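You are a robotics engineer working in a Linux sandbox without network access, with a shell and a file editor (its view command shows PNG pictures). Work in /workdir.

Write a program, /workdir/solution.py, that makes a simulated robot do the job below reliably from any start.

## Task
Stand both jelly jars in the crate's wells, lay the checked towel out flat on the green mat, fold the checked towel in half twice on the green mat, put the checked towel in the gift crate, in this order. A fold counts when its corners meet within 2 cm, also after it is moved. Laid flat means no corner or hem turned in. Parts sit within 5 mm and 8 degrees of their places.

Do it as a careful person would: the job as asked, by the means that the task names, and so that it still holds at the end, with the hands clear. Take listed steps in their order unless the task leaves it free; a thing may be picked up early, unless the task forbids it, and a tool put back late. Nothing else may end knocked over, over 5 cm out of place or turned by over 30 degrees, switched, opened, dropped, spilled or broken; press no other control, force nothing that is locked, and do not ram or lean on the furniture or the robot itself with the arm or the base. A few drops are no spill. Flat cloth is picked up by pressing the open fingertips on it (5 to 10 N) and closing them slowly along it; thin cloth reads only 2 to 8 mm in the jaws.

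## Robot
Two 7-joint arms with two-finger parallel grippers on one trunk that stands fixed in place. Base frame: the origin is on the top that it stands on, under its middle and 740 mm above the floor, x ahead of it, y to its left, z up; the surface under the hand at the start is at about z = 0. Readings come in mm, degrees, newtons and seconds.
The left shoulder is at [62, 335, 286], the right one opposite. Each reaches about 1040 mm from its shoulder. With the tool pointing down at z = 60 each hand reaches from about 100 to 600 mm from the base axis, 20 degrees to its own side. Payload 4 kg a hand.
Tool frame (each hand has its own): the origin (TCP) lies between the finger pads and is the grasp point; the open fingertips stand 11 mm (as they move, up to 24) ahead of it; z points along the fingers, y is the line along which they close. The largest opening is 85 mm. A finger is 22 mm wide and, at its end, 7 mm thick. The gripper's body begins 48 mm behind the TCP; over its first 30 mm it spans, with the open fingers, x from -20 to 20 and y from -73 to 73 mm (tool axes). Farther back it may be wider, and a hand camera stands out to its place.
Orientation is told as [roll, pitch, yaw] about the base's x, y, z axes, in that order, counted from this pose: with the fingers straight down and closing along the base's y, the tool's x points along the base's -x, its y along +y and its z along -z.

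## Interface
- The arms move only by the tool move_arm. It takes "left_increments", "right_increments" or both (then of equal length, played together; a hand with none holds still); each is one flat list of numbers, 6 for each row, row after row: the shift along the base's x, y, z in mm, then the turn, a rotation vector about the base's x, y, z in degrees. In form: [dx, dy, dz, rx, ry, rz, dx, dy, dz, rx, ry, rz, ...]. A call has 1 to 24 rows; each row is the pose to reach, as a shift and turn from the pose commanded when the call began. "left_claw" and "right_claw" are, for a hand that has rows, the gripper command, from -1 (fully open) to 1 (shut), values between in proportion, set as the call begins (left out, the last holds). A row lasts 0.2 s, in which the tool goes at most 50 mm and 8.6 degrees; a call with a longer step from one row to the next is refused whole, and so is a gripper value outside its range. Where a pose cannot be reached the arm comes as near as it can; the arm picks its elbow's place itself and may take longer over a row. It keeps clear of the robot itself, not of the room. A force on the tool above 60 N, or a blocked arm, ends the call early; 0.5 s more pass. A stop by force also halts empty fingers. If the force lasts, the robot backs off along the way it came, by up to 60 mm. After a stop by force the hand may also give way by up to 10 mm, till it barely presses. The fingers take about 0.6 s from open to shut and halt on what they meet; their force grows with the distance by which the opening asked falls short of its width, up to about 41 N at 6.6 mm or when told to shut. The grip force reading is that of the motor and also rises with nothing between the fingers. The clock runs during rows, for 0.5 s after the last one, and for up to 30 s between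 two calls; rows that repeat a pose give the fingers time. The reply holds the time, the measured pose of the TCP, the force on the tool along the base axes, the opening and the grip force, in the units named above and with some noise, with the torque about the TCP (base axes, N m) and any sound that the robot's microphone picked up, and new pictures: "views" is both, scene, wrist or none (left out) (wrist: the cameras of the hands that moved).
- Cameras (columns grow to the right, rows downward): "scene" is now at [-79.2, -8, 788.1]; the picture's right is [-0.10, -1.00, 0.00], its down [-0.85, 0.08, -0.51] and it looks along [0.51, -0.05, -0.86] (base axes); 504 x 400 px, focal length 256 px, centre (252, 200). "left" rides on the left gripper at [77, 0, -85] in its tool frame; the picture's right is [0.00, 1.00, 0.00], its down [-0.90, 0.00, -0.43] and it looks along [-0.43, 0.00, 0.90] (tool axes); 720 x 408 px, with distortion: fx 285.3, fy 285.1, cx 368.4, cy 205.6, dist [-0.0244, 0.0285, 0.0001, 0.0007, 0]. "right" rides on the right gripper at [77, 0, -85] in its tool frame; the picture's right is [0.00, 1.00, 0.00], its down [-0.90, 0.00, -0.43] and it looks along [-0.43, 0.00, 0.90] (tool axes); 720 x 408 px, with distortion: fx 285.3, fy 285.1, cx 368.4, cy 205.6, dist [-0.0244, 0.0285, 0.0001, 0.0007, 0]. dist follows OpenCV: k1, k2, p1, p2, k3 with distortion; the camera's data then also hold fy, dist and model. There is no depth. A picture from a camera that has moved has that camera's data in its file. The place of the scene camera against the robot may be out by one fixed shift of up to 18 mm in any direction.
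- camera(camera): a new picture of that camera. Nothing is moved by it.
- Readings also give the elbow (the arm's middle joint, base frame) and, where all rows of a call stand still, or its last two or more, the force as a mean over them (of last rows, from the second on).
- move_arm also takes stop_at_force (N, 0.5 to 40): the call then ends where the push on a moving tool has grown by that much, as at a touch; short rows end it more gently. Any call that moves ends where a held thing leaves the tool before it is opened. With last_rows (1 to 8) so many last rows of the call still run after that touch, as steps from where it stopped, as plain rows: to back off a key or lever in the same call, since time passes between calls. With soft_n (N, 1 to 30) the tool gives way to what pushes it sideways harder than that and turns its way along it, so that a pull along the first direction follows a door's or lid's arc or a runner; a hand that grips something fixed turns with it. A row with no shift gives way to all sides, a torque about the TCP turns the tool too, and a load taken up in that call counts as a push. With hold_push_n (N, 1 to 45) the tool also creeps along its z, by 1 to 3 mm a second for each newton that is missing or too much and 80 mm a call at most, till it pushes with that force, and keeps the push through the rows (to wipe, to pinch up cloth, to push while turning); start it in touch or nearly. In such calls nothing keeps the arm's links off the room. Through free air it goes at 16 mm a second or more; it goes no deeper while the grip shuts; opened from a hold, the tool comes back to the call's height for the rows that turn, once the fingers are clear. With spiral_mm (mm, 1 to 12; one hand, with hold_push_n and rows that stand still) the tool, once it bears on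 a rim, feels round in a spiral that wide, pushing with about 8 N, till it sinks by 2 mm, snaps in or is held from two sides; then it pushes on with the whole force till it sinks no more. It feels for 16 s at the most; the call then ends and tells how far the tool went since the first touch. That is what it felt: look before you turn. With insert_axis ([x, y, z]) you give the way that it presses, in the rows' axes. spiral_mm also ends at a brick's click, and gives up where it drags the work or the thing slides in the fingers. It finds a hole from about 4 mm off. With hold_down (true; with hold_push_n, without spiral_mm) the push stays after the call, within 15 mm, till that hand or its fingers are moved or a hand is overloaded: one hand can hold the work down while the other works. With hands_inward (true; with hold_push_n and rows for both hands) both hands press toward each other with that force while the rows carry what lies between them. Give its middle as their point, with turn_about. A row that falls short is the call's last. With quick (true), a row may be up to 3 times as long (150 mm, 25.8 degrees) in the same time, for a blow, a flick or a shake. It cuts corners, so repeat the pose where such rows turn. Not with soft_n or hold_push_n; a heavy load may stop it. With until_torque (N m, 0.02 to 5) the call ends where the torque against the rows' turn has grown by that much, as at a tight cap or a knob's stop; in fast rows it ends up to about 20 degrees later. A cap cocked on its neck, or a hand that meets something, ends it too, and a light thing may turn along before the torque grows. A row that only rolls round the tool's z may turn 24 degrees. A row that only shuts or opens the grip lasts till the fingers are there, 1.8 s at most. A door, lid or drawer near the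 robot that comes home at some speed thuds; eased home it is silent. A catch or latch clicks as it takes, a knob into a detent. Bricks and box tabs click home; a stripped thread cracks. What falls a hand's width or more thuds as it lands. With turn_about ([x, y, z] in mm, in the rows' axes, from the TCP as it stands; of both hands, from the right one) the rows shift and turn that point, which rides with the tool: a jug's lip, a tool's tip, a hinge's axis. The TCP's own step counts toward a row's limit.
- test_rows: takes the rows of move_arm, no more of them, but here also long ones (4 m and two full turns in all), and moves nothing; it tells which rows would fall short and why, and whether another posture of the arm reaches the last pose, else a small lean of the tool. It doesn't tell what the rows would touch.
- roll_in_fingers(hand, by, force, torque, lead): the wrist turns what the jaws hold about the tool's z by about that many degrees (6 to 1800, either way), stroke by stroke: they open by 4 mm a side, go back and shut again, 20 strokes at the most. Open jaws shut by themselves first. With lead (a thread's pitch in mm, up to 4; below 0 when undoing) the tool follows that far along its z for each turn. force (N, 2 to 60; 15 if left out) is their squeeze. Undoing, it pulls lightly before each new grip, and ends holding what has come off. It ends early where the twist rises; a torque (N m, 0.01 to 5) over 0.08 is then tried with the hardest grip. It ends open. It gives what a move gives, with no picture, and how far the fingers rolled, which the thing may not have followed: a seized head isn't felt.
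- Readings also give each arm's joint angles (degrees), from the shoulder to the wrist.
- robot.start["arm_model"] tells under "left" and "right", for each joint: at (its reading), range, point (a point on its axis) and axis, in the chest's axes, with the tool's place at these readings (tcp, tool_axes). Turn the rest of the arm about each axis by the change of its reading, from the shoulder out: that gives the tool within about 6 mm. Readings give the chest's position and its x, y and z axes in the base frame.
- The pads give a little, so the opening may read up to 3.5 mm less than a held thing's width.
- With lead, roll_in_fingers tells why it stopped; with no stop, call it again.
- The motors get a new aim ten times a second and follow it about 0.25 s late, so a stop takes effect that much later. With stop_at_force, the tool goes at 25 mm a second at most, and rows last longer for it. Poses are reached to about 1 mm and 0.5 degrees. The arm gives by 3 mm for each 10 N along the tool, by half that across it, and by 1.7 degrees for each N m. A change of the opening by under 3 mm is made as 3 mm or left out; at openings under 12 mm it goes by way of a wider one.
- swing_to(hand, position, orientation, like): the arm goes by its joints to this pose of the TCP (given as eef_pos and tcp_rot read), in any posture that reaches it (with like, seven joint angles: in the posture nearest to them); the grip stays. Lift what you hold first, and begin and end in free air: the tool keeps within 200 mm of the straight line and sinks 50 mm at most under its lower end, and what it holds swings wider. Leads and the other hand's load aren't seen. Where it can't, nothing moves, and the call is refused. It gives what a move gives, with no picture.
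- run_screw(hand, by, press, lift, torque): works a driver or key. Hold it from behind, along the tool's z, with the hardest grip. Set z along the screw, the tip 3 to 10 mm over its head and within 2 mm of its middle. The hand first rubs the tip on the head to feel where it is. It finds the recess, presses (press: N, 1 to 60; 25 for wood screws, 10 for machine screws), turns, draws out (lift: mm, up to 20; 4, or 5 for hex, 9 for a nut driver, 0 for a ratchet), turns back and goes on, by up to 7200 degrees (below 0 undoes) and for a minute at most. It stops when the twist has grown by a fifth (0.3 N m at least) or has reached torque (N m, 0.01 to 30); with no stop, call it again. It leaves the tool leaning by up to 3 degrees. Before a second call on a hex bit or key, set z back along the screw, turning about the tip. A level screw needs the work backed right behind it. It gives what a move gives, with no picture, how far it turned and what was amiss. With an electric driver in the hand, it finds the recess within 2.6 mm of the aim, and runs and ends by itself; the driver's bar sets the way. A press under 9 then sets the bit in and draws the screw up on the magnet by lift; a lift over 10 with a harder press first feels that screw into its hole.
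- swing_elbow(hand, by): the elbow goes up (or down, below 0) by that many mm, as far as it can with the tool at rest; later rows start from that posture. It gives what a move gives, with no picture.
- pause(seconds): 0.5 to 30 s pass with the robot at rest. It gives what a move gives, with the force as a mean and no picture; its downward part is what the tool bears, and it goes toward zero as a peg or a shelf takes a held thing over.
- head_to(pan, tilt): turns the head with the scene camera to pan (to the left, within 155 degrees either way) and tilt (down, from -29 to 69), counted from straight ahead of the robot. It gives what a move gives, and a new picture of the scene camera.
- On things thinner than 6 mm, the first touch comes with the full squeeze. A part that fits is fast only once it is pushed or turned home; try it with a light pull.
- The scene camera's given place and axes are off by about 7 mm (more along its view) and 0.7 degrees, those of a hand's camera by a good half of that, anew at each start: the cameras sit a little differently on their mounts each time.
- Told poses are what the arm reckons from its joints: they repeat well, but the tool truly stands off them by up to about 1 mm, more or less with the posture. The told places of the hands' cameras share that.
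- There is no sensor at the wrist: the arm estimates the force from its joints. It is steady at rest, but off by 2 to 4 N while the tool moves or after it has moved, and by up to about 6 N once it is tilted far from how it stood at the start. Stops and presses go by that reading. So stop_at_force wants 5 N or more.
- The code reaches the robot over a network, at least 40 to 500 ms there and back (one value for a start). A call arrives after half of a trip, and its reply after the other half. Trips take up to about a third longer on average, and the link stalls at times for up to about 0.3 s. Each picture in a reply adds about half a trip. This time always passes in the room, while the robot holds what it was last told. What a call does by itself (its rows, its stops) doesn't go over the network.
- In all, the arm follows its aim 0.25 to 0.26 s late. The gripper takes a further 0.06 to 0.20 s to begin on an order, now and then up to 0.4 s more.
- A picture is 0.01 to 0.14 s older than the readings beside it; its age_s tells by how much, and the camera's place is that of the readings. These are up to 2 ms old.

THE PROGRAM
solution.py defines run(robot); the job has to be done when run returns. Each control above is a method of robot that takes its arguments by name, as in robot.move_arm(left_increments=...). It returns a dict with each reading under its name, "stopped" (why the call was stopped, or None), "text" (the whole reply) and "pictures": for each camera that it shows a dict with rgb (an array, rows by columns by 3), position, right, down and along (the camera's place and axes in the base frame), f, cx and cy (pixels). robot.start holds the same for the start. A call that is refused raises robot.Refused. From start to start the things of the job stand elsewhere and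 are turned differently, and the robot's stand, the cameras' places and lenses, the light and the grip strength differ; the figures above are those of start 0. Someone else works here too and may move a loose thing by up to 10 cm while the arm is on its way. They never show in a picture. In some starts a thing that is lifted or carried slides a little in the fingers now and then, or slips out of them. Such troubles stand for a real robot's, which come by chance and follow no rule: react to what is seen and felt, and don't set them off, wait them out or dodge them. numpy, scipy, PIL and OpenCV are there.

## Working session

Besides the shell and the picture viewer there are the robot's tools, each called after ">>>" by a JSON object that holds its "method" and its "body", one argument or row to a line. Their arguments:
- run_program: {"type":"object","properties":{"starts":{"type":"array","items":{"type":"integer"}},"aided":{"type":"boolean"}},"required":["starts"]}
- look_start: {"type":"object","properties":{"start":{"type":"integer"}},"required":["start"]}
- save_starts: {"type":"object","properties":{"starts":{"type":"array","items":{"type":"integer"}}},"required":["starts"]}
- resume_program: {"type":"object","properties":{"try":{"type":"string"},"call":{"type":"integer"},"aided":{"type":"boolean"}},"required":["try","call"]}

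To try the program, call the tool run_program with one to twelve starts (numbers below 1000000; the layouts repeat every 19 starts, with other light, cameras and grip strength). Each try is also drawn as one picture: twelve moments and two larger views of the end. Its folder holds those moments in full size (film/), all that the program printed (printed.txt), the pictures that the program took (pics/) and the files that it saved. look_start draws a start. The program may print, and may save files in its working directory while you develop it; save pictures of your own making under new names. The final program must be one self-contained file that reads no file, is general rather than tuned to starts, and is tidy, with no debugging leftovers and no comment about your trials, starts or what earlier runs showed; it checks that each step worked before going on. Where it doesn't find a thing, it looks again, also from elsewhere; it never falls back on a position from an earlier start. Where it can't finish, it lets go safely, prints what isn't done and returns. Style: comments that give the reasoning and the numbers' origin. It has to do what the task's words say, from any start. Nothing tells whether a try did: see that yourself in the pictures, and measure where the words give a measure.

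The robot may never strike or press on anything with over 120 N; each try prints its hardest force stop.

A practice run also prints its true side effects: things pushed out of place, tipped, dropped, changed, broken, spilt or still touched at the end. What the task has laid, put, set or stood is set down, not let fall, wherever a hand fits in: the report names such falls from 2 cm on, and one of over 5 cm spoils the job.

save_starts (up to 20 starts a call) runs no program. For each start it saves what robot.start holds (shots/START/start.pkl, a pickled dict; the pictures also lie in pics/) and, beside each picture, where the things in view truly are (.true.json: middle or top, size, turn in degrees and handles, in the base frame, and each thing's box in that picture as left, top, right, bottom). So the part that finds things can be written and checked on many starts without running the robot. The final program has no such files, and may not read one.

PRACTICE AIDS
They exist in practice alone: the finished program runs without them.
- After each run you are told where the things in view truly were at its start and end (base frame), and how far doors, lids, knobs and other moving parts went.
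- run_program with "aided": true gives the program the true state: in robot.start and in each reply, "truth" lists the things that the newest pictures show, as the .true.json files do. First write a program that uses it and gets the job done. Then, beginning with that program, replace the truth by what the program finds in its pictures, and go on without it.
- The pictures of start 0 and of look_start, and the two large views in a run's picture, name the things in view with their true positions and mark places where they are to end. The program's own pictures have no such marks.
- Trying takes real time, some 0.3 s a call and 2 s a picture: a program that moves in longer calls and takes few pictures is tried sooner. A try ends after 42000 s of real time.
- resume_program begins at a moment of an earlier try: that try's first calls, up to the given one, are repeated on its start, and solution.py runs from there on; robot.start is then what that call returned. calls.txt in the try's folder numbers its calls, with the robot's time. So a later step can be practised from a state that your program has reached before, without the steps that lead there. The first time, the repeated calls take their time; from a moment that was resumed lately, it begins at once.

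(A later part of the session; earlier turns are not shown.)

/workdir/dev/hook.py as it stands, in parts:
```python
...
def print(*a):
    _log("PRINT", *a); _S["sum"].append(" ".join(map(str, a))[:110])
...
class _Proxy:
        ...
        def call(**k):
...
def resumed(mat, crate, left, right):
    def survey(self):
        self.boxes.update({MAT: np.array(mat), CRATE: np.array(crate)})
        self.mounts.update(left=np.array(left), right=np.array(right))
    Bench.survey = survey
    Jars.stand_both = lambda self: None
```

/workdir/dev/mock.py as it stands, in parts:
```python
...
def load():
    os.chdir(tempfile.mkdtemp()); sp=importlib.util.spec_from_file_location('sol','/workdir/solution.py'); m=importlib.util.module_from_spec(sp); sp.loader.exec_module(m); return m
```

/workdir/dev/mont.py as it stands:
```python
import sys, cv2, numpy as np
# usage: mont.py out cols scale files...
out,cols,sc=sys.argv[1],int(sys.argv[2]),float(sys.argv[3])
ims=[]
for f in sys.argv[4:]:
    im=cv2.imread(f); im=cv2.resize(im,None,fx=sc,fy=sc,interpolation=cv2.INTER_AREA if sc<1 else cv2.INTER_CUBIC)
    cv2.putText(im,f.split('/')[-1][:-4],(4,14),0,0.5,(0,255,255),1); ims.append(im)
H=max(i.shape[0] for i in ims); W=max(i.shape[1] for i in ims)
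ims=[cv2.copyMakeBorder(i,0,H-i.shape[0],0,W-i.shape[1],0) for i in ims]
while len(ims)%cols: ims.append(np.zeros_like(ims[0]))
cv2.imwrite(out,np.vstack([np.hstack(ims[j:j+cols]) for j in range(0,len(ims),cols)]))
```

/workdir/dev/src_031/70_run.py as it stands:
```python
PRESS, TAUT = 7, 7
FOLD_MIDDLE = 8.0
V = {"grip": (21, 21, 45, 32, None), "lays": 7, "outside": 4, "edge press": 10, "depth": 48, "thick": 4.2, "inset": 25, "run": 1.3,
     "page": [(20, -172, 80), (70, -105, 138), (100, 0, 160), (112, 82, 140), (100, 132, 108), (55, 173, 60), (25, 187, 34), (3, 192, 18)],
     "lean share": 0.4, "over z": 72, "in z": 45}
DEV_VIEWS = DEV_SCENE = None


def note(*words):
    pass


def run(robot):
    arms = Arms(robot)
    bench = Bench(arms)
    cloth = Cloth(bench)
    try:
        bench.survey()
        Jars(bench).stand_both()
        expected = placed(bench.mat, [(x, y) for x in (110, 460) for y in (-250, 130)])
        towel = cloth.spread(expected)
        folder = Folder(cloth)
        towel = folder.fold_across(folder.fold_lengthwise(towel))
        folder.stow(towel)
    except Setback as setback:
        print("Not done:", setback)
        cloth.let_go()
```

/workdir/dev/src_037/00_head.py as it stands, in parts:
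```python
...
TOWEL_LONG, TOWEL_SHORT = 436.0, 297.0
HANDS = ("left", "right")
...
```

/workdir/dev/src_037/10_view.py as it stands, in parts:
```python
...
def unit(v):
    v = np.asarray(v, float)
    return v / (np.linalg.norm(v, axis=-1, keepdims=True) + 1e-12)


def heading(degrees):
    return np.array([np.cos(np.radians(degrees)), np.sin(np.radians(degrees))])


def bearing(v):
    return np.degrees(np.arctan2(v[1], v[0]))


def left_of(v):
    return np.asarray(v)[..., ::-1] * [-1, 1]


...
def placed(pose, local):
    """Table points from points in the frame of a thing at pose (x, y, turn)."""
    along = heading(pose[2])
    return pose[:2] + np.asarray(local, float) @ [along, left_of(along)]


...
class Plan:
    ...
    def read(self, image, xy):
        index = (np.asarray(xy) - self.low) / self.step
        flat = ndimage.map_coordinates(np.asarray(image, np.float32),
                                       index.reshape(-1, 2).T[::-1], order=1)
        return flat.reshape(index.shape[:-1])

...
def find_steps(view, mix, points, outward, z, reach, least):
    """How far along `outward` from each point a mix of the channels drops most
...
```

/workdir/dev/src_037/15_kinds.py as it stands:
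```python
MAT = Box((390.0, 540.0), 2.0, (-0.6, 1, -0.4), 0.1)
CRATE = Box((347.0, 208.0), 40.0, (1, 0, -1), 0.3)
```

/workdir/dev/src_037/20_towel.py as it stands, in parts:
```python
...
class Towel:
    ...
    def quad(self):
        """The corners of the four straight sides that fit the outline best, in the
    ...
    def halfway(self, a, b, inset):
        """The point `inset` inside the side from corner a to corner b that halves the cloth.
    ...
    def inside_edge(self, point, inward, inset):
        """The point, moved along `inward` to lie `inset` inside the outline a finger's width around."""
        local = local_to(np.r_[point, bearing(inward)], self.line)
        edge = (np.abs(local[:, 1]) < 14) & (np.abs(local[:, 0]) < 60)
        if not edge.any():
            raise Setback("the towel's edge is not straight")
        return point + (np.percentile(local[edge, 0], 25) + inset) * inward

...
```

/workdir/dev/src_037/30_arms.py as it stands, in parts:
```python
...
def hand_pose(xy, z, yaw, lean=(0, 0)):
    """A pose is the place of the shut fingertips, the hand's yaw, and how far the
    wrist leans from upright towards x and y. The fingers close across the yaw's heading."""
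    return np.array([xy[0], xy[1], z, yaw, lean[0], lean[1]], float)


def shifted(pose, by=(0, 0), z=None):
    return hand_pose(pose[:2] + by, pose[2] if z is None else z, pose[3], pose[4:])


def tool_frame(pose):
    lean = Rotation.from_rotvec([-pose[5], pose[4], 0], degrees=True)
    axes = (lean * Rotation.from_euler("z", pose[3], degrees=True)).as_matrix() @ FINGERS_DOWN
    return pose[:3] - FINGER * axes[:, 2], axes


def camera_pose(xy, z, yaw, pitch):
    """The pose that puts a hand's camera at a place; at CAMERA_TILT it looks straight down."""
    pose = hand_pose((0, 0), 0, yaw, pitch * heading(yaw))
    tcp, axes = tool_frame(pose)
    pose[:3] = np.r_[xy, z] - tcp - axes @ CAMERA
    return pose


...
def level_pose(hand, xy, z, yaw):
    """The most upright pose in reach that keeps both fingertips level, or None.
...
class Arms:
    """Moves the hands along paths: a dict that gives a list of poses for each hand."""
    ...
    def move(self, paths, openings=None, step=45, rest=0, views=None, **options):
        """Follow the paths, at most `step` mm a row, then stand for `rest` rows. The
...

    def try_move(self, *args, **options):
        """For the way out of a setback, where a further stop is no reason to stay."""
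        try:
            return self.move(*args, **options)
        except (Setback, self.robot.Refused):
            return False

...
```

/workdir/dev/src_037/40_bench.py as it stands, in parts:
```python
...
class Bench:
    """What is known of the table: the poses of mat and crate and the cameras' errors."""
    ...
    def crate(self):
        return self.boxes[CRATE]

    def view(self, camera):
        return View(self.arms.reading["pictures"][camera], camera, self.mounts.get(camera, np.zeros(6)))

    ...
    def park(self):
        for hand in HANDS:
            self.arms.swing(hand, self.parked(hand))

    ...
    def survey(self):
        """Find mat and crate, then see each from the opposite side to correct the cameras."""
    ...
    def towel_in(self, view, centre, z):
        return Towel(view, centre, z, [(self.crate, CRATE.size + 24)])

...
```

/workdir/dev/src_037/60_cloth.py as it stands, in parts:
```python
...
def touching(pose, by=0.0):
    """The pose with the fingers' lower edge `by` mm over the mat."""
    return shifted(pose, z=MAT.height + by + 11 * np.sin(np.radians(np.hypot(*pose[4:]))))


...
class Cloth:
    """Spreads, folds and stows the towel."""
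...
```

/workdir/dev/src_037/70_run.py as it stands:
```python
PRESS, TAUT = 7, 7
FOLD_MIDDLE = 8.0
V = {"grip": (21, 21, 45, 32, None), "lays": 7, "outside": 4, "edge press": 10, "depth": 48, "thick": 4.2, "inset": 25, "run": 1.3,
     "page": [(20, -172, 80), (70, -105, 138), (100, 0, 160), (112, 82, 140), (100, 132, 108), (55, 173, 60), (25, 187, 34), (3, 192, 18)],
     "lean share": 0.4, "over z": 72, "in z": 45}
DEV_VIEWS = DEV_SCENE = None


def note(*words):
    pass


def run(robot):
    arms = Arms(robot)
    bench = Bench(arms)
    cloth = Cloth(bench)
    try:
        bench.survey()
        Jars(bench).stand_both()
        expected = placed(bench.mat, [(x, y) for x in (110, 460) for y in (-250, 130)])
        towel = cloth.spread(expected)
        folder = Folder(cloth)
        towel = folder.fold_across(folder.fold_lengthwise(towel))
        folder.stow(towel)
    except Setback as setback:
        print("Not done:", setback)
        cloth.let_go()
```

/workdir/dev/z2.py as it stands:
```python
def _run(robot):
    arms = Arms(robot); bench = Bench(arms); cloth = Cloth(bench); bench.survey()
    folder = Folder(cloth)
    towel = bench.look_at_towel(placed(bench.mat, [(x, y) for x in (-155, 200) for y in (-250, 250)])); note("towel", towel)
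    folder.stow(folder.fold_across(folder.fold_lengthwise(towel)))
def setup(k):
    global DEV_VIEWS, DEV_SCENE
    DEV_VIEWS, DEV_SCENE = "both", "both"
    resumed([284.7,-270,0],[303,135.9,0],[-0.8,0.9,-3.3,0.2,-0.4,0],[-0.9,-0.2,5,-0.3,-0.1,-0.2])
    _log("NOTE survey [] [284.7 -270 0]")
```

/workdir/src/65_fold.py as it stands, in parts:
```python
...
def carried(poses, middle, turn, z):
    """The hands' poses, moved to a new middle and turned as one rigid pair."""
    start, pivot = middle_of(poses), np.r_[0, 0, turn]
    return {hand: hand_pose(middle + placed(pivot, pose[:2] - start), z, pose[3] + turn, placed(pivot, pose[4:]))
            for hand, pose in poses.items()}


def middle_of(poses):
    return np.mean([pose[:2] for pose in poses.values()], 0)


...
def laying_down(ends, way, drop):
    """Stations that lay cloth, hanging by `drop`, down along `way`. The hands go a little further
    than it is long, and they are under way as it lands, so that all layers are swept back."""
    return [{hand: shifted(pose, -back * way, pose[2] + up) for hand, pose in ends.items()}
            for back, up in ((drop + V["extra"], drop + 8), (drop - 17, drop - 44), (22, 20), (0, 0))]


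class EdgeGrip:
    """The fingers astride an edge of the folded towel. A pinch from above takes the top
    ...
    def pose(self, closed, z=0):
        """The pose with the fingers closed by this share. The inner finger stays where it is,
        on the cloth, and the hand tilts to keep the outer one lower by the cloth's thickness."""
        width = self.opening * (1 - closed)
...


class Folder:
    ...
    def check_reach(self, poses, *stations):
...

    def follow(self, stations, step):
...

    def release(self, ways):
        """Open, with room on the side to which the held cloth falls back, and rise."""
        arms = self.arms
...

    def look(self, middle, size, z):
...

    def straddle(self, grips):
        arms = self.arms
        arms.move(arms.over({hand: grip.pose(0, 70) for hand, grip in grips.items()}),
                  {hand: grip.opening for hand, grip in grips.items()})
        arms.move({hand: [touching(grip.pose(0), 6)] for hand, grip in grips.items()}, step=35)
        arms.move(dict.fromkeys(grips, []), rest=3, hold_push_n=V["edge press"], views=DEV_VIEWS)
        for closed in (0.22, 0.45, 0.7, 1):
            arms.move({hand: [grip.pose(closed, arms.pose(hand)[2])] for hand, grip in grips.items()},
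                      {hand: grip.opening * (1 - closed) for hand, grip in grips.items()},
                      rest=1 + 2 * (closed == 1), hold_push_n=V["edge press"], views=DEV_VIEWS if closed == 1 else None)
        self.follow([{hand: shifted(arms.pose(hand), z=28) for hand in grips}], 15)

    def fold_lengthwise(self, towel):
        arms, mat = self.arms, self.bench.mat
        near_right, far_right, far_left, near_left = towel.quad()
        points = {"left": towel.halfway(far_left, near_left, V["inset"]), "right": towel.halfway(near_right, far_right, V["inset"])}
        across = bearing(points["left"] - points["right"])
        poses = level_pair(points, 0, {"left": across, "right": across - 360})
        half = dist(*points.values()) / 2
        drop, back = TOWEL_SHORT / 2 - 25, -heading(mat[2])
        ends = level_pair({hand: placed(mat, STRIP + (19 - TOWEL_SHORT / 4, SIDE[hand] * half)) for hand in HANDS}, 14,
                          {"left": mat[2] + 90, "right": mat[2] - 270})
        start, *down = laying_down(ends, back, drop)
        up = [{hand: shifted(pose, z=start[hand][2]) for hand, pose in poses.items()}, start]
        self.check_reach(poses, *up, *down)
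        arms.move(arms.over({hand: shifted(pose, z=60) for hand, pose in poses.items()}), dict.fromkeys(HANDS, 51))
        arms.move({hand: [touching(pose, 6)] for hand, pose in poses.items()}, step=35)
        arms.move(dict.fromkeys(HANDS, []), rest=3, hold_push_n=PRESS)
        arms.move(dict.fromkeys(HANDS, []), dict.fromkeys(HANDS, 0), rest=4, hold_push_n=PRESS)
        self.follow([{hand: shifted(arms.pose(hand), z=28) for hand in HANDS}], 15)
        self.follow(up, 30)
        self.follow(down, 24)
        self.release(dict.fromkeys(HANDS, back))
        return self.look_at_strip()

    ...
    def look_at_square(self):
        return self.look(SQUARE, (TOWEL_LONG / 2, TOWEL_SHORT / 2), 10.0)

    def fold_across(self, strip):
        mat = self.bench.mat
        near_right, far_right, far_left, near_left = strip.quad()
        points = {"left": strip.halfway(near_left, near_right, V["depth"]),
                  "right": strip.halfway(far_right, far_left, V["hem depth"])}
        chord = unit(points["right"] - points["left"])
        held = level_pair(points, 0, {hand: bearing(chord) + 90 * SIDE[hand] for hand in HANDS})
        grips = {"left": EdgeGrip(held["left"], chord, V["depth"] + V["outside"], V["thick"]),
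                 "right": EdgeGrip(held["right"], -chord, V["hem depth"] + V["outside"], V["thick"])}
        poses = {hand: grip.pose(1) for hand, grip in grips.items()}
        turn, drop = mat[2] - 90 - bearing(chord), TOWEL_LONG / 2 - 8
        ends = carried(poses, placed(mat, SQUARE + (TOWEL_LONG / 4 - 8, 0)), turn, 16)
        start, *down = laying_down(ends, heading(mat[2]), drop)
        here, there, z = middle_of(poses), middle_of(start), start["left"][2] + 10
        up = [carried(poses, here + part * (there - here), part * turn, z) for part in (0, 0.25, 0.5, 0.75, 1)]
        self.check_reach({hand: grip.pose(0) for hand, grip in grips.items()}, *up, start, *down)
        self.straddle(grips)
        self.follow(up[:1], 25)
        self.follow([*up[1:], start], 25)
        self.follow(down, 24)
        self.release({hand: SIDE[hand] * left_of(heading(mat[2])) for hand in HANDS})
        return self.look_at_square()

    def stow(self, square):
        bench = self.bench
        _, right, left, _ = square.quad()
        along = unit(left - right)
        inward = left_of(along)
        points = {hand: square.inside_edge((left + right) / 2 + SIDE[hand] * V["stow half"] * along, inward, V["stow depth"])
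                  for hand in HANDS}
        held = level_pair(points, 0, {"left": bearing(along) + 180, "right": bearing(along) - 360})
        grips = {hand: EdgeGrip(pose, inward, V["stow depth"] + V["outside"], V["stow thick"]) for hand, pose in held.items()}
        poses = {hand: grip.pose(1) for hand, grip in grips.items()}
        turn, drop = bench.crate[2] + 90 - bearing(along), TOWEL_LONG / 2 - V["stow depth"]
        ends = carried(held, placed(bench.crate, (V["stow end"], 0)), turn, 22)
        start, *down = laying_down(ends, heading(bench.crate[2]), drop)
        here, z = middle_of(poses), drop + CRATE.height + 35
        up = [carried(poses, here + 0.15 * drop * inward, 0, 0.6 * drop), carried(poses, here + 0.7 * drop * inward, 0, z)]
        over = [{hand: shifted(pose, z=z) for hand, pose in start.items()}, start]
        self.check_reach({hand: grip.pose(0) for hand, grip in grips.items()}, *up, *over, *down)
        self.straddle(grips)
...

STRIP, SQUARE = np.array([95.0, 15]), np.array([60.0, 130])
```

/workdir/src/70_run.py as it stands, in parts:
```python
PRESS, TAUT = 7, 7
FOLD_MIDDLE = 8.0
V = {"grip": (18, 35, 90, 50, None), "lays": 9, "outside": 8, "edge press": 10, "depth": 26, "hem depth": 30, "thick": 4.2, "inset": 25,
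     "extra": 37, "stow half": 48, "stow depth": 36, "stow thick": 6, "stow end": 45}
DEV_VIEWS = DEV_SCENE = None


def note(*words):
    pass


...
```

View /workdir/view/a.png

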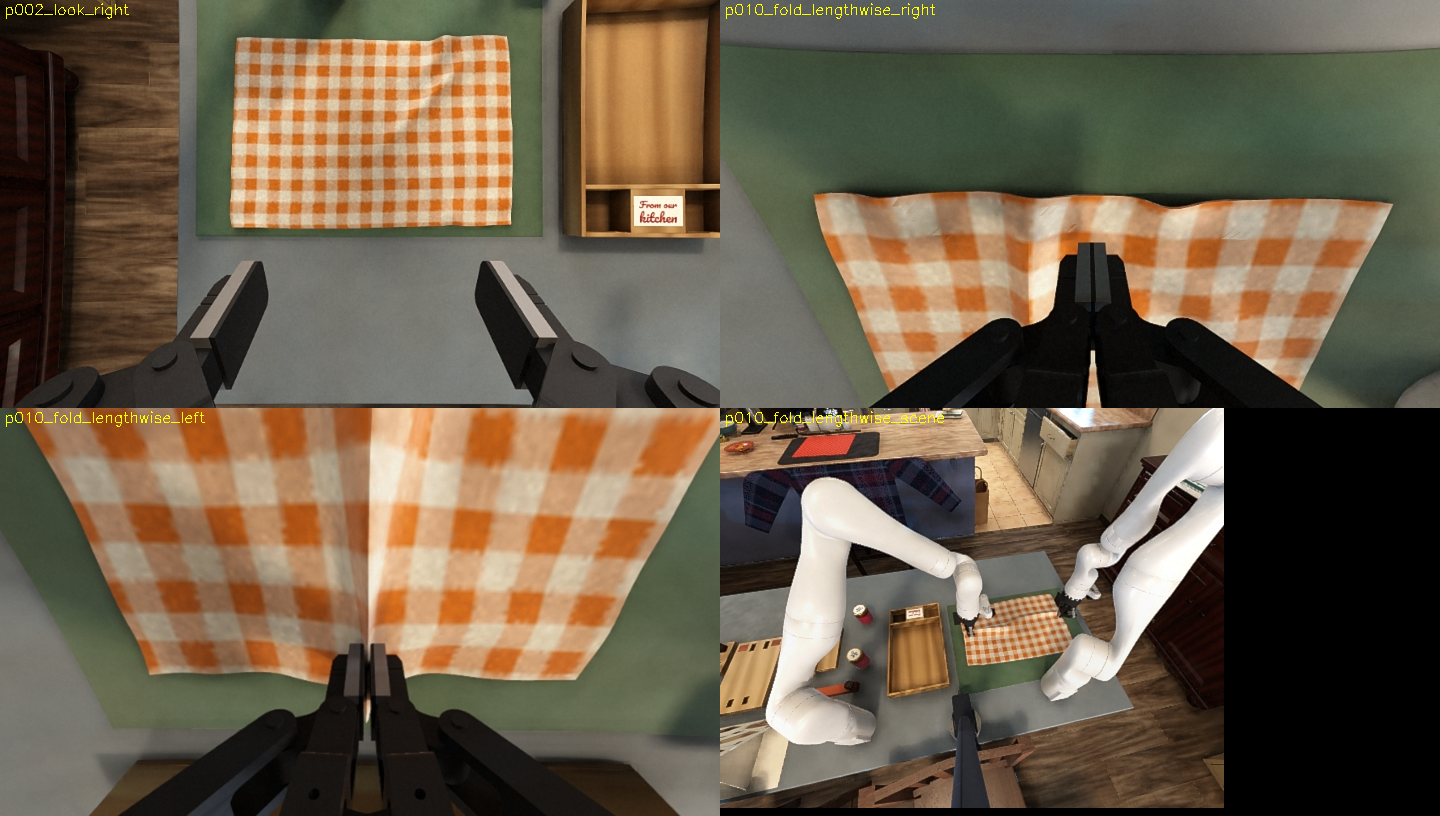

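```bash
cd /workdir && python3 - <<'EOF'
p='/workdir/src/30_arms.py'; s=open(p).read()
s=s.replace('''    def try_move(self''','''    def press(self, hands, force, **options):
        """Creep down until each hand bears on what is below it. The push outlasts the call."""
        for _ in range(3):
            self.move(dict.fromkeys(hands, []), rest=5, hold_push_n=force, **options)
            if all(self.reading[hand + "_contact_force"][2] > force - 2 for hand in hands):
                return

    def try_move(self''')
open(p,'w').write(s)
p='/workdir/src/65_fold.py'; s=open(p).read()
s=s.replace('''arms.move(dict.fromkeys(grips, []), rest=3, hold_push_n=V["edge press"], views=DEV_VIEWS)''','''arms.press(grips, V["edge press"], views=DEV_VIEWS)''')
s=s.replace('''        arms.move(dict.fromkeys(HANDS, []), rest=3, hold_push_n=PRESS)
''','''        arms.press(HANDS, PRESS + 1)
''').replace("0), rest=4, hold_push_n=PRESS)","0), rest=4, hold_push_n=PRESS + 1)")
open(p,'w').write(s)
EOF
dev/build.sh dev/z2.py
```

```text
1613 solution.py
```

>>> {"method": "resume_program", "body": {
  "try": "037_start7",
  "call": 62,
  "aided": true
}}

```text
start 7: the program ran to its end; ended at 260 s after 38 calls; force stops 0; side effects: none; picture: runs/039_start7/film.png
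truly, at the start (base frame, mm): cactus jelly jar middle [473.0, 343.0, 41.0], turned 130.0 degrees; cactus jelly jar middle [281.0, 343.0, 41.0], turned -121.0 degrees; checked towel middle [612.0, -312.0, 19.0], its own corners [[735.0, -411.0, 16.0], [636.0, -414.0, 5.0], [522.0, -248.0, 1.0], [665.0, -242.0, 24.0]], 22% lying open; green mat top [285.0, -270.0, 2.0], turned 90.0 degrees; gift crate top [269.0, 135.0, 5.0], turned 90.0 degrees; gift crate middle [303.0, 135.0, 20.0], turned 90.0 degrees
truly, at the end (base frame, mm): cactus jelly jar middle [473.0, 343.0, 41.0], turned 130.0 degrees; cactus jelly jar middle [281.0, 343.0, 41.0], turned -121.0 degrees; checked towel middle [365.0, -115.0, 14.0], its own corners [[282.0, -97.0, 3.0], [305.0, -195.0, 3.0], [237.0, -201.0, 3.0], [225.0, -116.0, 3.0]], 32% lying open; green mat top [285.0, -270.0, 2.0], turned 90.0 degrees; gift crate top [269.0, 135.0, 5.0], turned 90.0 degrees; gift crate middle [303.0, 135.0, 20.0], turned 90.0 degrees
0.98 | 0.49 | 0.31[60,68,101,86] | ^^^^^^^^^^^^^^^^^
  File "solution.py", line 1478, in stow
    self.check_reach({hand: grip.pose(0) for hand, grip in grips.items()}, *up, *over, *down)
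    ~~~~~~~~~~~~~~~~^^^^^^^^^^^^^^^^^^^^^^^^^^^^^^^^^^^^^^^^^^^^^^^^^^^^^^^^^^^^^^^^^^^^^^^^^
  File "solution.py", line 1377, in check_reach
    raise Setback("the arms cannot follow the fold")
<run_path>.Setback: the arms cannot follow the fold
 | sim 259s wall 775s
```

```bash
cd /workdir; r=$(ls runs | tail -1); python3 dev/folds.py $r; cut -c1-300 runs/$r/log.txt | grep -v "^   " | tail -n +9
```

```text
039_start7
  flat [[-114,-206,4],[180,-212,3],[175,218,6],[-116,214,3]]
  11 fold_lengthw w2.4/2.4       [[-90,-212,4],[157,-212,3],[153,219,7],[-93,220,3]] r248 l247 max500
  12 fold_lengthw w2.4/2.4       [[195,-198,16],[199,-203,17],[208,228,19],[199,226,18]] r6 l9 max431
  13 fold_lengthw w2.4/2.9       [[159,-201,3],[166,-202,5],[166,229,9],[162,231,3]] r7 l7 max433
  15 release w36.5/36.7          [[159,-201,3],[166,-202,5],[166,229,9],[162,231,3]] r7 l7 max433
  look                           [[159,-201,3],[166,-202,5],[166,229,9],[162,231,3]] r7 l7 max433
  22 press w34.3/38.4            [[159,-201,3],[166,-202,5],[166,229,9],[162,231,3]] r7 l7 max433
  26 straddle w2.4/2.9           [[160,-199,3],[172,-196,3],[170,222,8],[163,229,3]] r12 l11 max428
  27 straddle w2.4/2.9           [[160,-199,3],[172,-195,4],[173,217,9],[163,229,5]] r13 l16 max428
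  28 fold_across w2.4/2.9        [[69,-24,27],[151,-13,72],[159,37,76],[76,54,28]] r94 l97 max119
  29 fold_across w2.4/3.6        [[-114,170,16],[-115,82,57],[-57,74,62],[-42,161,17]] r97 l99 max121
  30 fold_across w2.4/3.6        [[-59,154,3],[-46,69,3],[21,75,3],[-1,173,3]] r86 l101 max113
  32 release w35.5/35.5          [[-59,154,3],[-47,69,3],[20,75,3],[-2,173,3]] r86 l101 max113
  look                           [[-59,154,3],[-47,69,3],[20,75,3],[-2,173,3]] r86 l101 max113
7 fold_lengthwise t 188.5   l:[314.3 -73.2   7.4  90.6  -0.   -0. ] F[0.1, 0.4, 0.8] w51.1 q[ 37  48 -32  35   1] r:[ 317.7 -458.6    8.  -269.4    0.2    0. ] F[-1.0, 1.1, 1.0] w51.1 q[-35  31 -11  24 -87]
8 fold_lengthwise.press t 190.3 {'hold_push_n': 8}  l:[314.1 -72.7   0.3  90.6   0.   -0.2] F[-0.7, 1.4, 8.2] w51.6 q[ 38  49 -31  36   1] r:[ 318.  -458.8    1.5 -269.3    0.1    0. ] F[-1.3, 0.2, 5.2] w51.6 q[-34  32 -10  25 -88]
9 fold_lengthwise.press t 192.0 {'hold_push_n': 8}  l:[314.1 -72.8   0.3  90.6   0.   -0.1] F[-0.8, 1.4, 8.2] w51.6 q[ 38  49 -31  36   1] r:[ 318.1 -458.8    1.3 -269.4    0.1    0. ] F[-1.6, 0.6, 8.5] w51.6 q[-34  33 -10  25 -88]
10 fold_lengthwise t 195.0 {'hold_push_n': 8, 'left_claw': 1.0, 'right_claw': 1.0}  l:[314.5 -74.3   3.7  90.6  -0.2   0.1] F[-0.6, -1.6, 8.7] w2.4 q[ 38  48 -31  35   1] r:[ 318.2 -458.7    4.7 -269.3   -0.2    0.3] F[0.9, 1.7, 6.4] w2.4 q[-34  32 -10  24 -87]
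11 fold_lengthwise t 196.0   l:[314.1 -72.5  23.7  90.7   0.   -0.1] F[0.1, -0.1, -0.8] w2.4 q[ 37  46 -33  34   2] r:[ 318.1 -458.    25.4 -269.3   -0.     0.2] F[-0.3, 0.5, -0.2] w2.4 q[-37  28 -14  22 -85]
12 fold_lengthwise t 199.7   l:[484.6 -63.2 146.2  90.2   0.1   0.1] F[-0.5, 0.8, 0.0] w2.4 q[ 24  48 -38  28  28] r:[ 483.3 -448.3  145.2 -270.3   -0.    -0.2] F[-1.3, 1.6, 0.7] w2.4 q[-33  28 -25  14 -87]
13 fold_lengthwise t 203.3   l:[324.6 -61.2  13.   89.7   0.    0.1] F[0.4, -0.2, 1.2] w2.4 q[ 35  47 -31  34   4] r:[ 325.7 -447.8   14.8 -269.8    0.1   -0.2] F[-0.2, 0.6, 1.4] w2.9 q[-35  30 -14  25 -91]
14 fold_lengthwise.release t 204.5 {'left_claw': 0.15, 'right_claw': 0.15}  l:[317.  -61.3  13.1  89.7   0.    0.1] F[-0.1, 0.0, 0.7] w36.5 q[ 36  47 -31  34   3] r:[ 318.1 -447.4   14.2 -269.8    0.    -0.2] F[0.6, 1.1, 1.9] w36.7 q[-35  30 -13  26 -91]
15 fold_lengthwise.release t 206.3   l:[316.6 -61.9 140.   89.7   0.    0.2] F[0.7, 0.9, -0.5] w36.5 q[ 31  35 -39  25  11] r:[ 317.6 -447.   140.5 -269.8    0.    -0.1] F[-0.9, 1.9, 0.1] w36.7 q[-52  11 -31   8 -74]
16 test every row is in reach
17 look_at_towel.look t 211.1 {'right_claw': -1.0, 'left_claw': -1.0}  l:[419.6 150.4 260.2  90.1  -0.1  -0.2] F[-0.7, 0.2, 0.8] w85.2 q[ -6  20 -45  15  48] r:[ 302.  -255.4  217.9 -180.2  -12.2    0.2] F[0.4, 0.0, 0.8] w85.2 q[-42 -19 -46 -16   4]
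18 park.swing t 216.2 {'hand': 'right', 'position': [420.0, -430.0, 283.0], 'orientation': [0.0, 0.0, -89.99999999999999], 'like': [-45, 25, -50, 90, 22, 75, 55]} 
TOWEL 18 area 0.49 open 0.5 top 19.0 own [[447, -39, 3], [451, -41, 9], [451, -472, 5], [444, -471, 3]] d03 432 d12 431 d01 7 d23 7 dmax 433
NOTE quad [[312.0, -472.0], [460.0, -474.0], [455.0, -39.0], [312.0, -37.0]] sides [147.5 435.1 142.8 435.6] lacking [ 6.2 10.3  4.3  2.8] area 0.975
19 test every row is in reach
20 fold_across.straddle t 220.2 {'left_claw': 0.2, 'right_claw': 0.11}  l:[ 324.8 -255.    69.8   88.8   -5.8    0. ] F[-0.1, -0.5, 0.6] w33.6 q[ 55  58 -32  35   4] r:[ 448.8 -256.5   70.2  -90.8    5.8    0. ] F[-0.6, 1.0, 1.0] w37.9 q[-22  43 -50  37  43]
21 fold_across.straddle t 221.3   l:[ 323.3 -254.3    8.9   88.8   -5.8    0. ] F[-1.4, 0.0, -0.3] w33.6 q[ 55  63 -32  38   1] r:[ 448.7 -256.9    8.7  -90.9    5.1    0.1] F[-1.0, 0.7, 1.3] w37.9 q[-18  48 -43  44  38]
22 straddle.press t 223.1 {'hold_push_n': 10}  l:[ 323.4 -253.5    3.1   88.7   -5.4    0. ] F[-2.2, 4.5, 10.6] w34.3 q[ 54  63 -31  38   1] r:[ 450.3 -257.4    3.1  -91.     4.6    0.1] F[0.7, -2.0, 10.3] w38.4 q[-18  49 -42  45  37]
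23 fold_across.straddle t 224.2 {'hold_push_n': 10, 'left_claw': 0.38, 'right_claw': 0.3}  l:[ 323.2 -255.6    3.8   88.8   -7.     0.2] F[-5.8, 5.5, 12.0] w27.6 q[ 55  63 -30  39   0] r:[ 448.3 -257.1    4.4  -91.1    6.    -0.4] F[4.4, 0.0, 7.7] w30.7 q[-18  49 -43  43  39]
24 fold_across.straddle t 225.7 {'hold_push_n': 10, 'left_claw': 0.56, 'right_claw': 0.51}  l:[ 332.3 -255.9    4.    89.2   -7.6    0.5] F[-6.0, 0.1, 6.5] w19.2 q[ 55  63 -30  39   0] r:[ 440.8 -256.2    5.1  -91.3    7.3   -0.1] F[5.2, 0.0, 9.9] w22.1 q[-18  50 -44  42  39]
25 fold_across.straddle t 226.8 {'hold_push_n': 10, 'left_claw': 0.76, 'right_claw': 0.73}  l:[ 335.  -255.4    3.5   88.9   -7.6    0.1] F[-7.7, -0.6, 8.1] w9.1 q[ 55  63 -30  39   1] r:[ 435.1 -256.     5.9  -90.9    8.2   -0.1] F[7.7, 1.4, 10.0] w12.7 q[-18  50 -44  41  40]
26 fold_across.straddle t 228.2 {'hold_push_n': 10, 'left_claw': 1.0, 'right_claw': 1.0}  l:[ 335.1 -256.1    3.1   88.7   -8.5    0.1] F[-13.3, 0.2, 8.6] w2.4 q[ 56  63 -29  40   0] r:[ 430.  -256.4    5.9  -91.4    9.    -0.5] F[10.1, 1.0, 8.3] w2.9 q[-19  50 -44  41  40]
27 fold_across.straddle t 229.3   l:[ 335.8 -255.1   22.2   88.6   -8.8   -0.1] F[-11.3, -1.2, -1.3] w2.4 q[ 56  61 -30  39   1] r:[ 430.3 -255.8   25.5  -91.5    8.9   -0.4] F[9.9, 2.9, 0.0] w2.9 q[-20  48 -46  39  41]
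28 fold_across t 232.1   l:[ 335.6 -256.9  242.6   88.6   -8.4    0.1] F[-19.9, -0.3, -6.6] w2.4 q[ 59  51 -32  33  12] r:[ 430.7 -258.1  245.3  -91.6    9.1   -0.2] F[19.4, 1.7, 4.3] w2.9 q[-29  30 -60  21  54]
29 fold_across t 236.2   l:[206.4 -88.4 233.8  -0.9  -0.8   7.5] F[-12.2, 8.4, -4.8] w2.4 q[ 24  31 -69  32  80] r:[ 198.1 -186.6  235.3 -181.     0.8   -8.5] F[12.3, -7.4, 7.0] w3.6 q[-43 -29 -43 -28  10]
30 fold_across t 240.2   l:[449.  -90.9  14.9   0.5   0.4   8.1] F[-8.0, 15.8, -2.0] w2.4 q[ 16  61 -53  51  98] r:[ 447.  -189.8   17.9 -179.9   -0.5   -7.8] F[5.3, -15.1, 6.0] w3.6 q[-134  -47 -127  -61   44]
31 fold_across.release t 241.3 {'left_claw': 0.15, 'right_claw': 0.15}  l:[450.4 -84.2  14.9   0.9   0.5   6.2] F[-5.8, 10.0, -2.3] w35.5 q[ 17  61 -52  51  98] r:[ 444.1 -196.6   14.7 -179.6   -0.6   -5.8] F[4.9, -8.0, 3.9] w35.5 q[-133  -47 -126  -60   44]
32 fold_across.release t 243.1   l:[451.3 -84.  141.1   0.7   0.4   6.3] F[-6.1, 9.2, -3.1] w35.5 q[ 15  52 -59  42 104] r:[ 443.8 -196.5  140.3 -179.5   -0.6   -5.6] F[5.8, -10.0, 2.3] w35.5 q[-124  -35 -114  -43   29]
33 test every row is in reach
34 look_at_towel.look t 252.5 {'right_claw': -1.0, 'left_claw': -1.0}  l:[421.1 144.6 263.2  91.    0.8   0.4] F[0.2, -1.0, 0.9] w85.2 q[ -6  20 -45  14  47] r:[ 341.5 -288.   206.4  -89.2   -1.5  -25.9] F[0.8, 0.7, 0.9] w84.7 q[-156  -11 -124  -34  140]
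35 test every row is in reach
36 look_at_towel.look t 254.7 {'right_claw': -1.0, 'left_claw': -1.0}  l:[420.3 150.4 260.3  90.1  -0.1   0.1] F[0.1, 0.1, 0.7] w85.2 q[ -7  20 -45  14  48] r:[ 358.4 -229.9  239.7  -90.1   -0.4  -26.2] F[0.0, 0.2, -0.5] w84.7 q[-144   -8 -125  -33  123]
37 park.swing t 259.4 {'hand': 'right', 'position': [420.0, -430.0, 283.0], 'orientation': [0.0, 0.0, -89.99999999999999], 'like': [-45, 25, -50, 90, 22, 75, 55]} 
TOWEL 37 area 0.31 open 0.32 top 49.0 own [[282, -97, 3], [305, -195, 3], [237, -201, 3], [225, -116, 3]] d03 60 d12 68 d01 101 d23 86 dmax 113
NOTE quad [[238.0, -206.0], [477.0, -224.0], [467.0, -49.0], [250.0, -23.0]] sides [240.  175.4 218.7 183.3] lacking [ 6.6  6.  22.  16.5] area 1.224
38 test right hand would fall short: row 6, 7 (row 6: the arm would meet the other arm; short by 9.0 mm and 0.0 degrees; another posture of the arm reaches the last pose)
Traceback (most recent call last):
  File "solution.py", line 1594, in run
  File "solution.py", line 1608, in _run
  File "solution.py", line 1478, in stow
  File "solution.py", line 1377, in check_reach
<run_path>.Setback: the arms cannot follow the fold
```

```bash
cd /workdir; ls runs | tail -2; r=runs/039_start7; python3 dev/mont.py view/a.png 3 0.72 $r/p022*left.png $r/p022*right.png $r/p022*scene.png $r/p027*left.png $r/p027*right.png $r/p027*scene.png $r/p028*left.png $r/p028*right.png $r/p028*scene.png $r/p029*scene.png $r/p030*scene.png $r/p036*right.png
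```

```text
038_start7
039_start7
```

View /workdir/view/a.png

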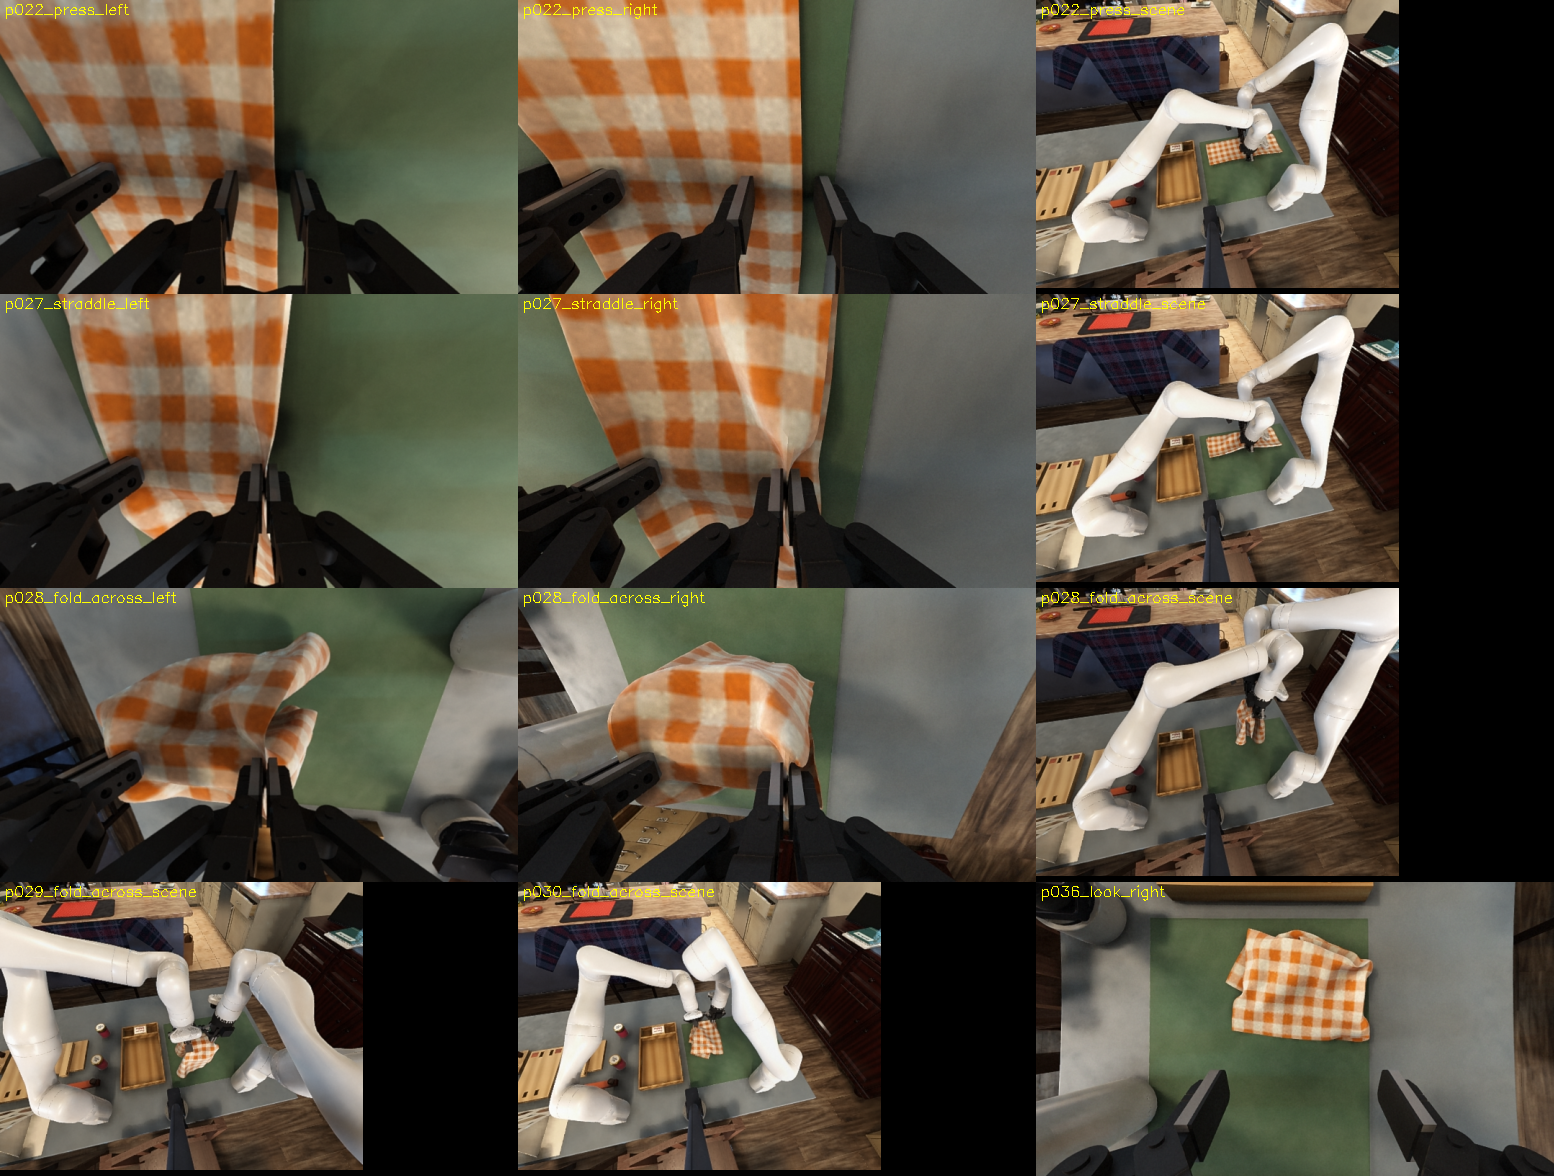

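```bash
cd /workdir && sed -n '60,84p' runs/039_start7/calls.txt | tr '\n' ';'; echo; python3 dev/folds.py $(cd runs; ls -d 037_*) 2>/dev/null | grep -E "^037|flat|release" | cut -c1-120 | awk '/^037/{n=0} /release/{if(n++>0)next} {print}'; python3 -c "
import pickle;s=pickle.load(open('shots/0/start.pkl','rb'));print([j['range'] for j in s['arm_model']['left']['joints']] if 'joints' in s['arm_model']['left'] else s['arm_model']['left'])"
```

```text
60 162.2 s test_rows;61 165.6 s move_arm;62 169.8 s swing_to;63 169.9 s test_rows;64 174.4 s move_arm;65 178.9 s swing_to;66 179.0 s test_rows;67 185.6 s move_arm;68 186.8 s move_arm;69 188.5 s move_arm;70 190.3 s move_arm;71 192.0 s move_arm;72 195.0 s move_arm;73 196.0 s move_arm;74 199.7 s move_arm;75 203.3 s move_arm;76 204.5 s move_arm;77 206.3 s move_arm;78 206.5 s test_rows;79 211.1 s move_arm;80 216.2 s swing_to;81 216.4 s test_rows;82 220.2 s move_arm;83 221.3 s move_arm;84 223.1 s move_arm;
037_start0
037_start1
037_start10
  flat [[-116,-205,12],[175,-214,3],[177,219,3],[-118,213,9]]
  73 release w35.6               [[164,-257,3],[172,-257,10],[170,176,5],[167,175,3]] r11 l4 max434
037_start11
  flat [[-111,-207,3],[178,-201,3],[175,226,3],[-110,212,12]]
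  107 release w35.9              [[164,-259,10],[169,-241,6],[122,183,6],[157,171,3]] r19 l37 max445
037_start14
037_start18
  flat [[-122,-208,7],[171,-214,3],[175,214,6],[-115,221,3]]
  94 release w35.5               [[170,-258,3],[170,-257,6],[166,173,9],[169,178,4]] r3 l8 max437
037_start2
037_start3
  flat [[-119,-205,8],[170,-212,7],[174,214,7],[-119,214,3]]
  76 release w36.3               [[167,-257,3],[168,-258,7],[169,169,9],[165,177,6]] r4 l9 max435
037_start4
  flat [[-113,-205,10],[178,-209,4],[174,220,5],[-118,218,3]]
  109 release w36.0              [[168,-257,3],[169,-254,6],[171,173,6],[169,181,3]] r4 l9 max438
037_start5
037_start7
  flat [[-114,-206,4],[180,-212,3],[175,218,6],[-116,214,3]]
  73 release w36.5               [[162,-257,3],[170,-258,5],[168,173,10],[165,175,6]] r8 l5 max433
037_start9
{'at': [25.11, 13.34, -18.42, 85.86, 4.21, 81.47, 136.32], 'range': [[-175.0, 175.0], [-126.0, 126.0], [-175.0, 175.0], [2.0, 145.0], [-175.0, 175.0], [-117.0, 117.0], [-175.0, 175.0]], 'point': [[60.0, 330.0, -128.3], [62.3, 334.9, 0.0], [108.9, 320.0, 204.7], [148.6, 294.8, 409.9], [293.3, 147.8, 379.5], [368.9, 75.3, 363.8], [368.8, 75.1, 196.3]], 'axis': [[0.0, 0.0, -1.0], [0.4243, 0.9055, 0.0], [0.209, -0.0979, 0.973], [0.681, 0.7287, -0.0729], [0.7151, -0.6831, -0.1482], [0.6907, 0.7231, -0.0003], [-0.0001, -0.0003, -1.0]], 'slides': [False, False, False, False, False, False, False], 'tcp': [368.8, 75.0, 54.3], 'tool_axes': [[-1.0, 0.0002, 0.0001], [0.0002, 1.0, -0.0003], [-0.0001, -0.0003, -1.0]]}
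```

```bash
cd /workdir && python3 - <<'EOF'
p='/workdir/src/65_fold.py'; s=open(p).read()
i=s.index('    def fold_across'); j=s.index('STRIP, SQUARE =')
s=s[:i]+'''    def fold_across(self, strip):
        arms, mat = self.arms, self.bench.mat
        near_right, far_right, far_left, near_left = strip.quad()
        crease, hem = strip.halfway(near_left, near_right, V["depth"]), strip.halfway(far_right, far_left, 0)
        out = unit(hem - crease)
        poses = {"left": level_pose("left", crease, 0, bearing(out)), "right": hand_pose(hem, 0, bearing(out), V["lean"] * out)}
        drop, way = TOWEL_LONG / 2 - 25, left_of(heading(mat[2]))
        ends = carried(poses, placed(mat, SQUARE + (0, TOWEL_LONG / 4 - 19)), mat[2] - bearing(out), 16)
        start, *down = laying_down(ends, way, drop)
        self.check_reach(poses, start, *down)
        arms.move(arms.over({"left": shifted(poses["left"], z=60), "right": on_edge(poses["right"], hem, 50)}), dict.fromkeys(HANDS, 51), views=DEV_VIEWS)
        arms.move({"left": [touching(poses["left"], 6)]}, step=35)
        arms.press(["left"], PRESS + 1)
        arms.move({"left": []}, {"left": 0}, rest=4, hold_push_n=PRESS + 1)
        arms.move({"left": [shifted(arms.pose("left"), -V["bare"] * out)], "right": []}, step=6, rest=1, views="wrist")
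        spots = hem + np.outer([-32, -29, -26, 26, 29, 32], left_of(out))
        shift, good = find_steps(self.bench.view("right"), (1, 0, 0), spots, np.tile(out, (6, 1)), MAT.height + 2, 12, 0.3)
        note("hem", hem, shift, good)
        edge = hem + (np.median(shift[good]) - V["bite"]) * out
        arms.move({"right": [on_edge(poses["right"], edge, 3)]}, step=25, rest=1)
        arms.press(["right"], PRESS + 1, views=DEV_VIEWS)
        arms.move({"right": []}, {"right": 0}, rest=4, hold_push_n=PRESS + 1, views=DEV_VIEWS)
        self.follow([{hand: shifted(arms.pose(hand), z=28) for hand in HANDS}], 15)
        poses = {hand: arms.pose(hand) for hand in HANDS}
        ends = carried(poses, middle_of(ends), mat[2] - bearing(out), 16)
        start, *down = laying_down(ends, way, drop)
        self.follow([{hand: shifted(pose, z=start[hand][2]) for hand, pose in poses.items()}, start], 25)
        self.follow(down, 24)
        self.release(dict.fromkeys(HANDS, way))
        return self.look_at_square()

    def stow(self, square):
        arms, bench = self.arms, self.bench
        _, _, far, near = square.quad()
        along = unit(near - far)
        inward = left_of(along)
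        held = level_pose("right", square.inside_edge((far + near) / 2, inward, V["stow depth"]), 0, bearing(-along))
        grip = EdgeGrip(held, inward, V["stow depth"] + V["outside"], V["stow thick"])
        poses, drop = {"right": grip.pose(1)}, TOWEL_LONG / 2 - V["stow depth"]
        ends = carried({"right": held}, placed(bench.crate, (V["stow end"], 0)), bench.crate[2] - 90 - held[3], 22)
        start, *down = laying_down(ends, heading(bench.crate[2]), drop)
        here, z = middle_of(poses), drop + CRATE.height + 35
        up = [carried(poses, here + 0.15 * drop * inward, 0, 0.6 * drop), carried(poses, here + 0.7 * drop * inward, 0, z)]
        over = [{"right": shifted(start["right"], z=z)}, start]
        arms.move(arms.over({"left": hand_pose((430, 520), 300, 90)}))
        self.check_reach({"right": grip.pose(0)}, *up, *over, *down)
        self.straddle({"right": grip})
        self.follow(up, 25)
        self.follow(over, 25)
        self.follow(down, 24)
        self.release({"right": heading(bench.crate[2])})
        bench.look({"right": camera_pose(bench.crate[:2] + (0, -60), 340, -90, 15)})


def on_edge(pose, point, gap):
    """The leaning pose with the open fingertips' lower edge `gap` along the fingers short of a point on the mat."""
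    _, axes = tool_frame(pose)
    across = axes[:, 0] * np.sign(axes[2, 0])
    return np.r_[np.r_[point, MAT.height + 2] + 11 * across + (3.4 - gap) * axes[:, 2], pose[3:]]


STRIP, SQUARE = np.array([95.0, 15]), np.array([95.0, 100])

'''
open(p,'w').write(s)
p='/workdir/src/70_run.py'; s=open(p).read()
s=s.replace('"depth": 26,','"depth": 25, "lean": 28, "bare": 15, "bite": 4,')
open(p,'w').write(s)
p='/workdir/src/65_fold.py'; s=open(p).read()
s=s.replace("self.look(SQUARE, (TOWEL_LONG / 2, TOWEL_SHORT / 2), 10.0)","self.look(SQUARE, (TOWEL_SHORT / 2, TOWEL_LONG / 2), 10.0)")
open(p,'w').write(s)
EOF
cat > dev/z2.py <<'EOF'
def _run(robot):
    arms = Arms(robot); bench = Bench(arms); cloth = Cloth(bench); bench.survey()
    folder = Folder(cloth)
    strip = bench.towel_in(bench.view("right"), placed(bench.mat, STRIP), 6.0); note("towel", strip)
    bench.park()
    folder.stow(folder.fold_across(strip))
def setup(k):
    global DEV_VIEWS, DEV_SCENE
    DEV_VIEWS, DEV_SCENE = "both", "both"
    resumed([284.7,-270,0],[303,135.9,0],[-0.8,0.9,-3.3,0.2,-0.4,0],[-0.9,-0.2,5,-0.3,-0.1,-0.2])
EOF
dev/build.sh dev/z2.py
```

```text
1625 solution.py
```

>>> {"method": "resume_program", "body": {
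  "try": "039_start7",
  "call": 79,
  "aided": true
}}

```text
start 7: the program ran to its end; ended at 295 s after 36 calls; force stops 0; side effects: none; picture: runs/040_start7/film.png
truly, at the start (base frame, mm): cactus jelly jar middle [473.0, 343.0, 41.0], turned 130.0 degrees; cactus jelly jar middle [281.0, 343.0, 41.0], turned -121.0 degrees; checked towel middle [612.0, -312.0, 19.0], its own corners [[735.0, -411.0, 16.0], [636.0, -414.0, 5.0], [522.0, -248.0, 1.0], [665.0, -242.0, 24.0]], 22% lying open; green mat top [285.0, -270.0, 2.0], turned 90.0 degrees; gift crate top [269.0, 135.0, 5.0], turned 90.0 degrees; gift crate middle [303.0, 135.0, 20.0], turned 90.0 degrees
truly, at the end (base frame, mm): cactus jelly jar middle [473.0, 343.0, 41.0], turned 130.0 degrees; cactus jelly jar middle [281.0, 343.0, 41.0], turned -121.0 degrees; checked towel middle [235.0, 161.0, 21.0], its own corners [[125.0, 266.0, 1.0], [180.0, 79.0, 6.0], [169.0, 44.0, 6.0], [125.0, 189.0, 3.0]], 34% lying open; green mat top [285.0, -270.0, 2.0], turned 90.0 degrees; gift crate top [269.0, 135.0, 5.0], turned 90.0 degrees; gift crate middle [303.0, 135.0, 20.0], turned 90.0 degrees; press lid middle [348.0, 515.0, 21.0], turned 90.0 degrees; press base middle [310.0, 730.0, 14.0], turned 90.0 degrees; press lever middle [190.0, 480.0, 25.0], turned 180.0 degrees
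0.49 | 0.31[81,37,130,171] | sim 295s wall 614s
```

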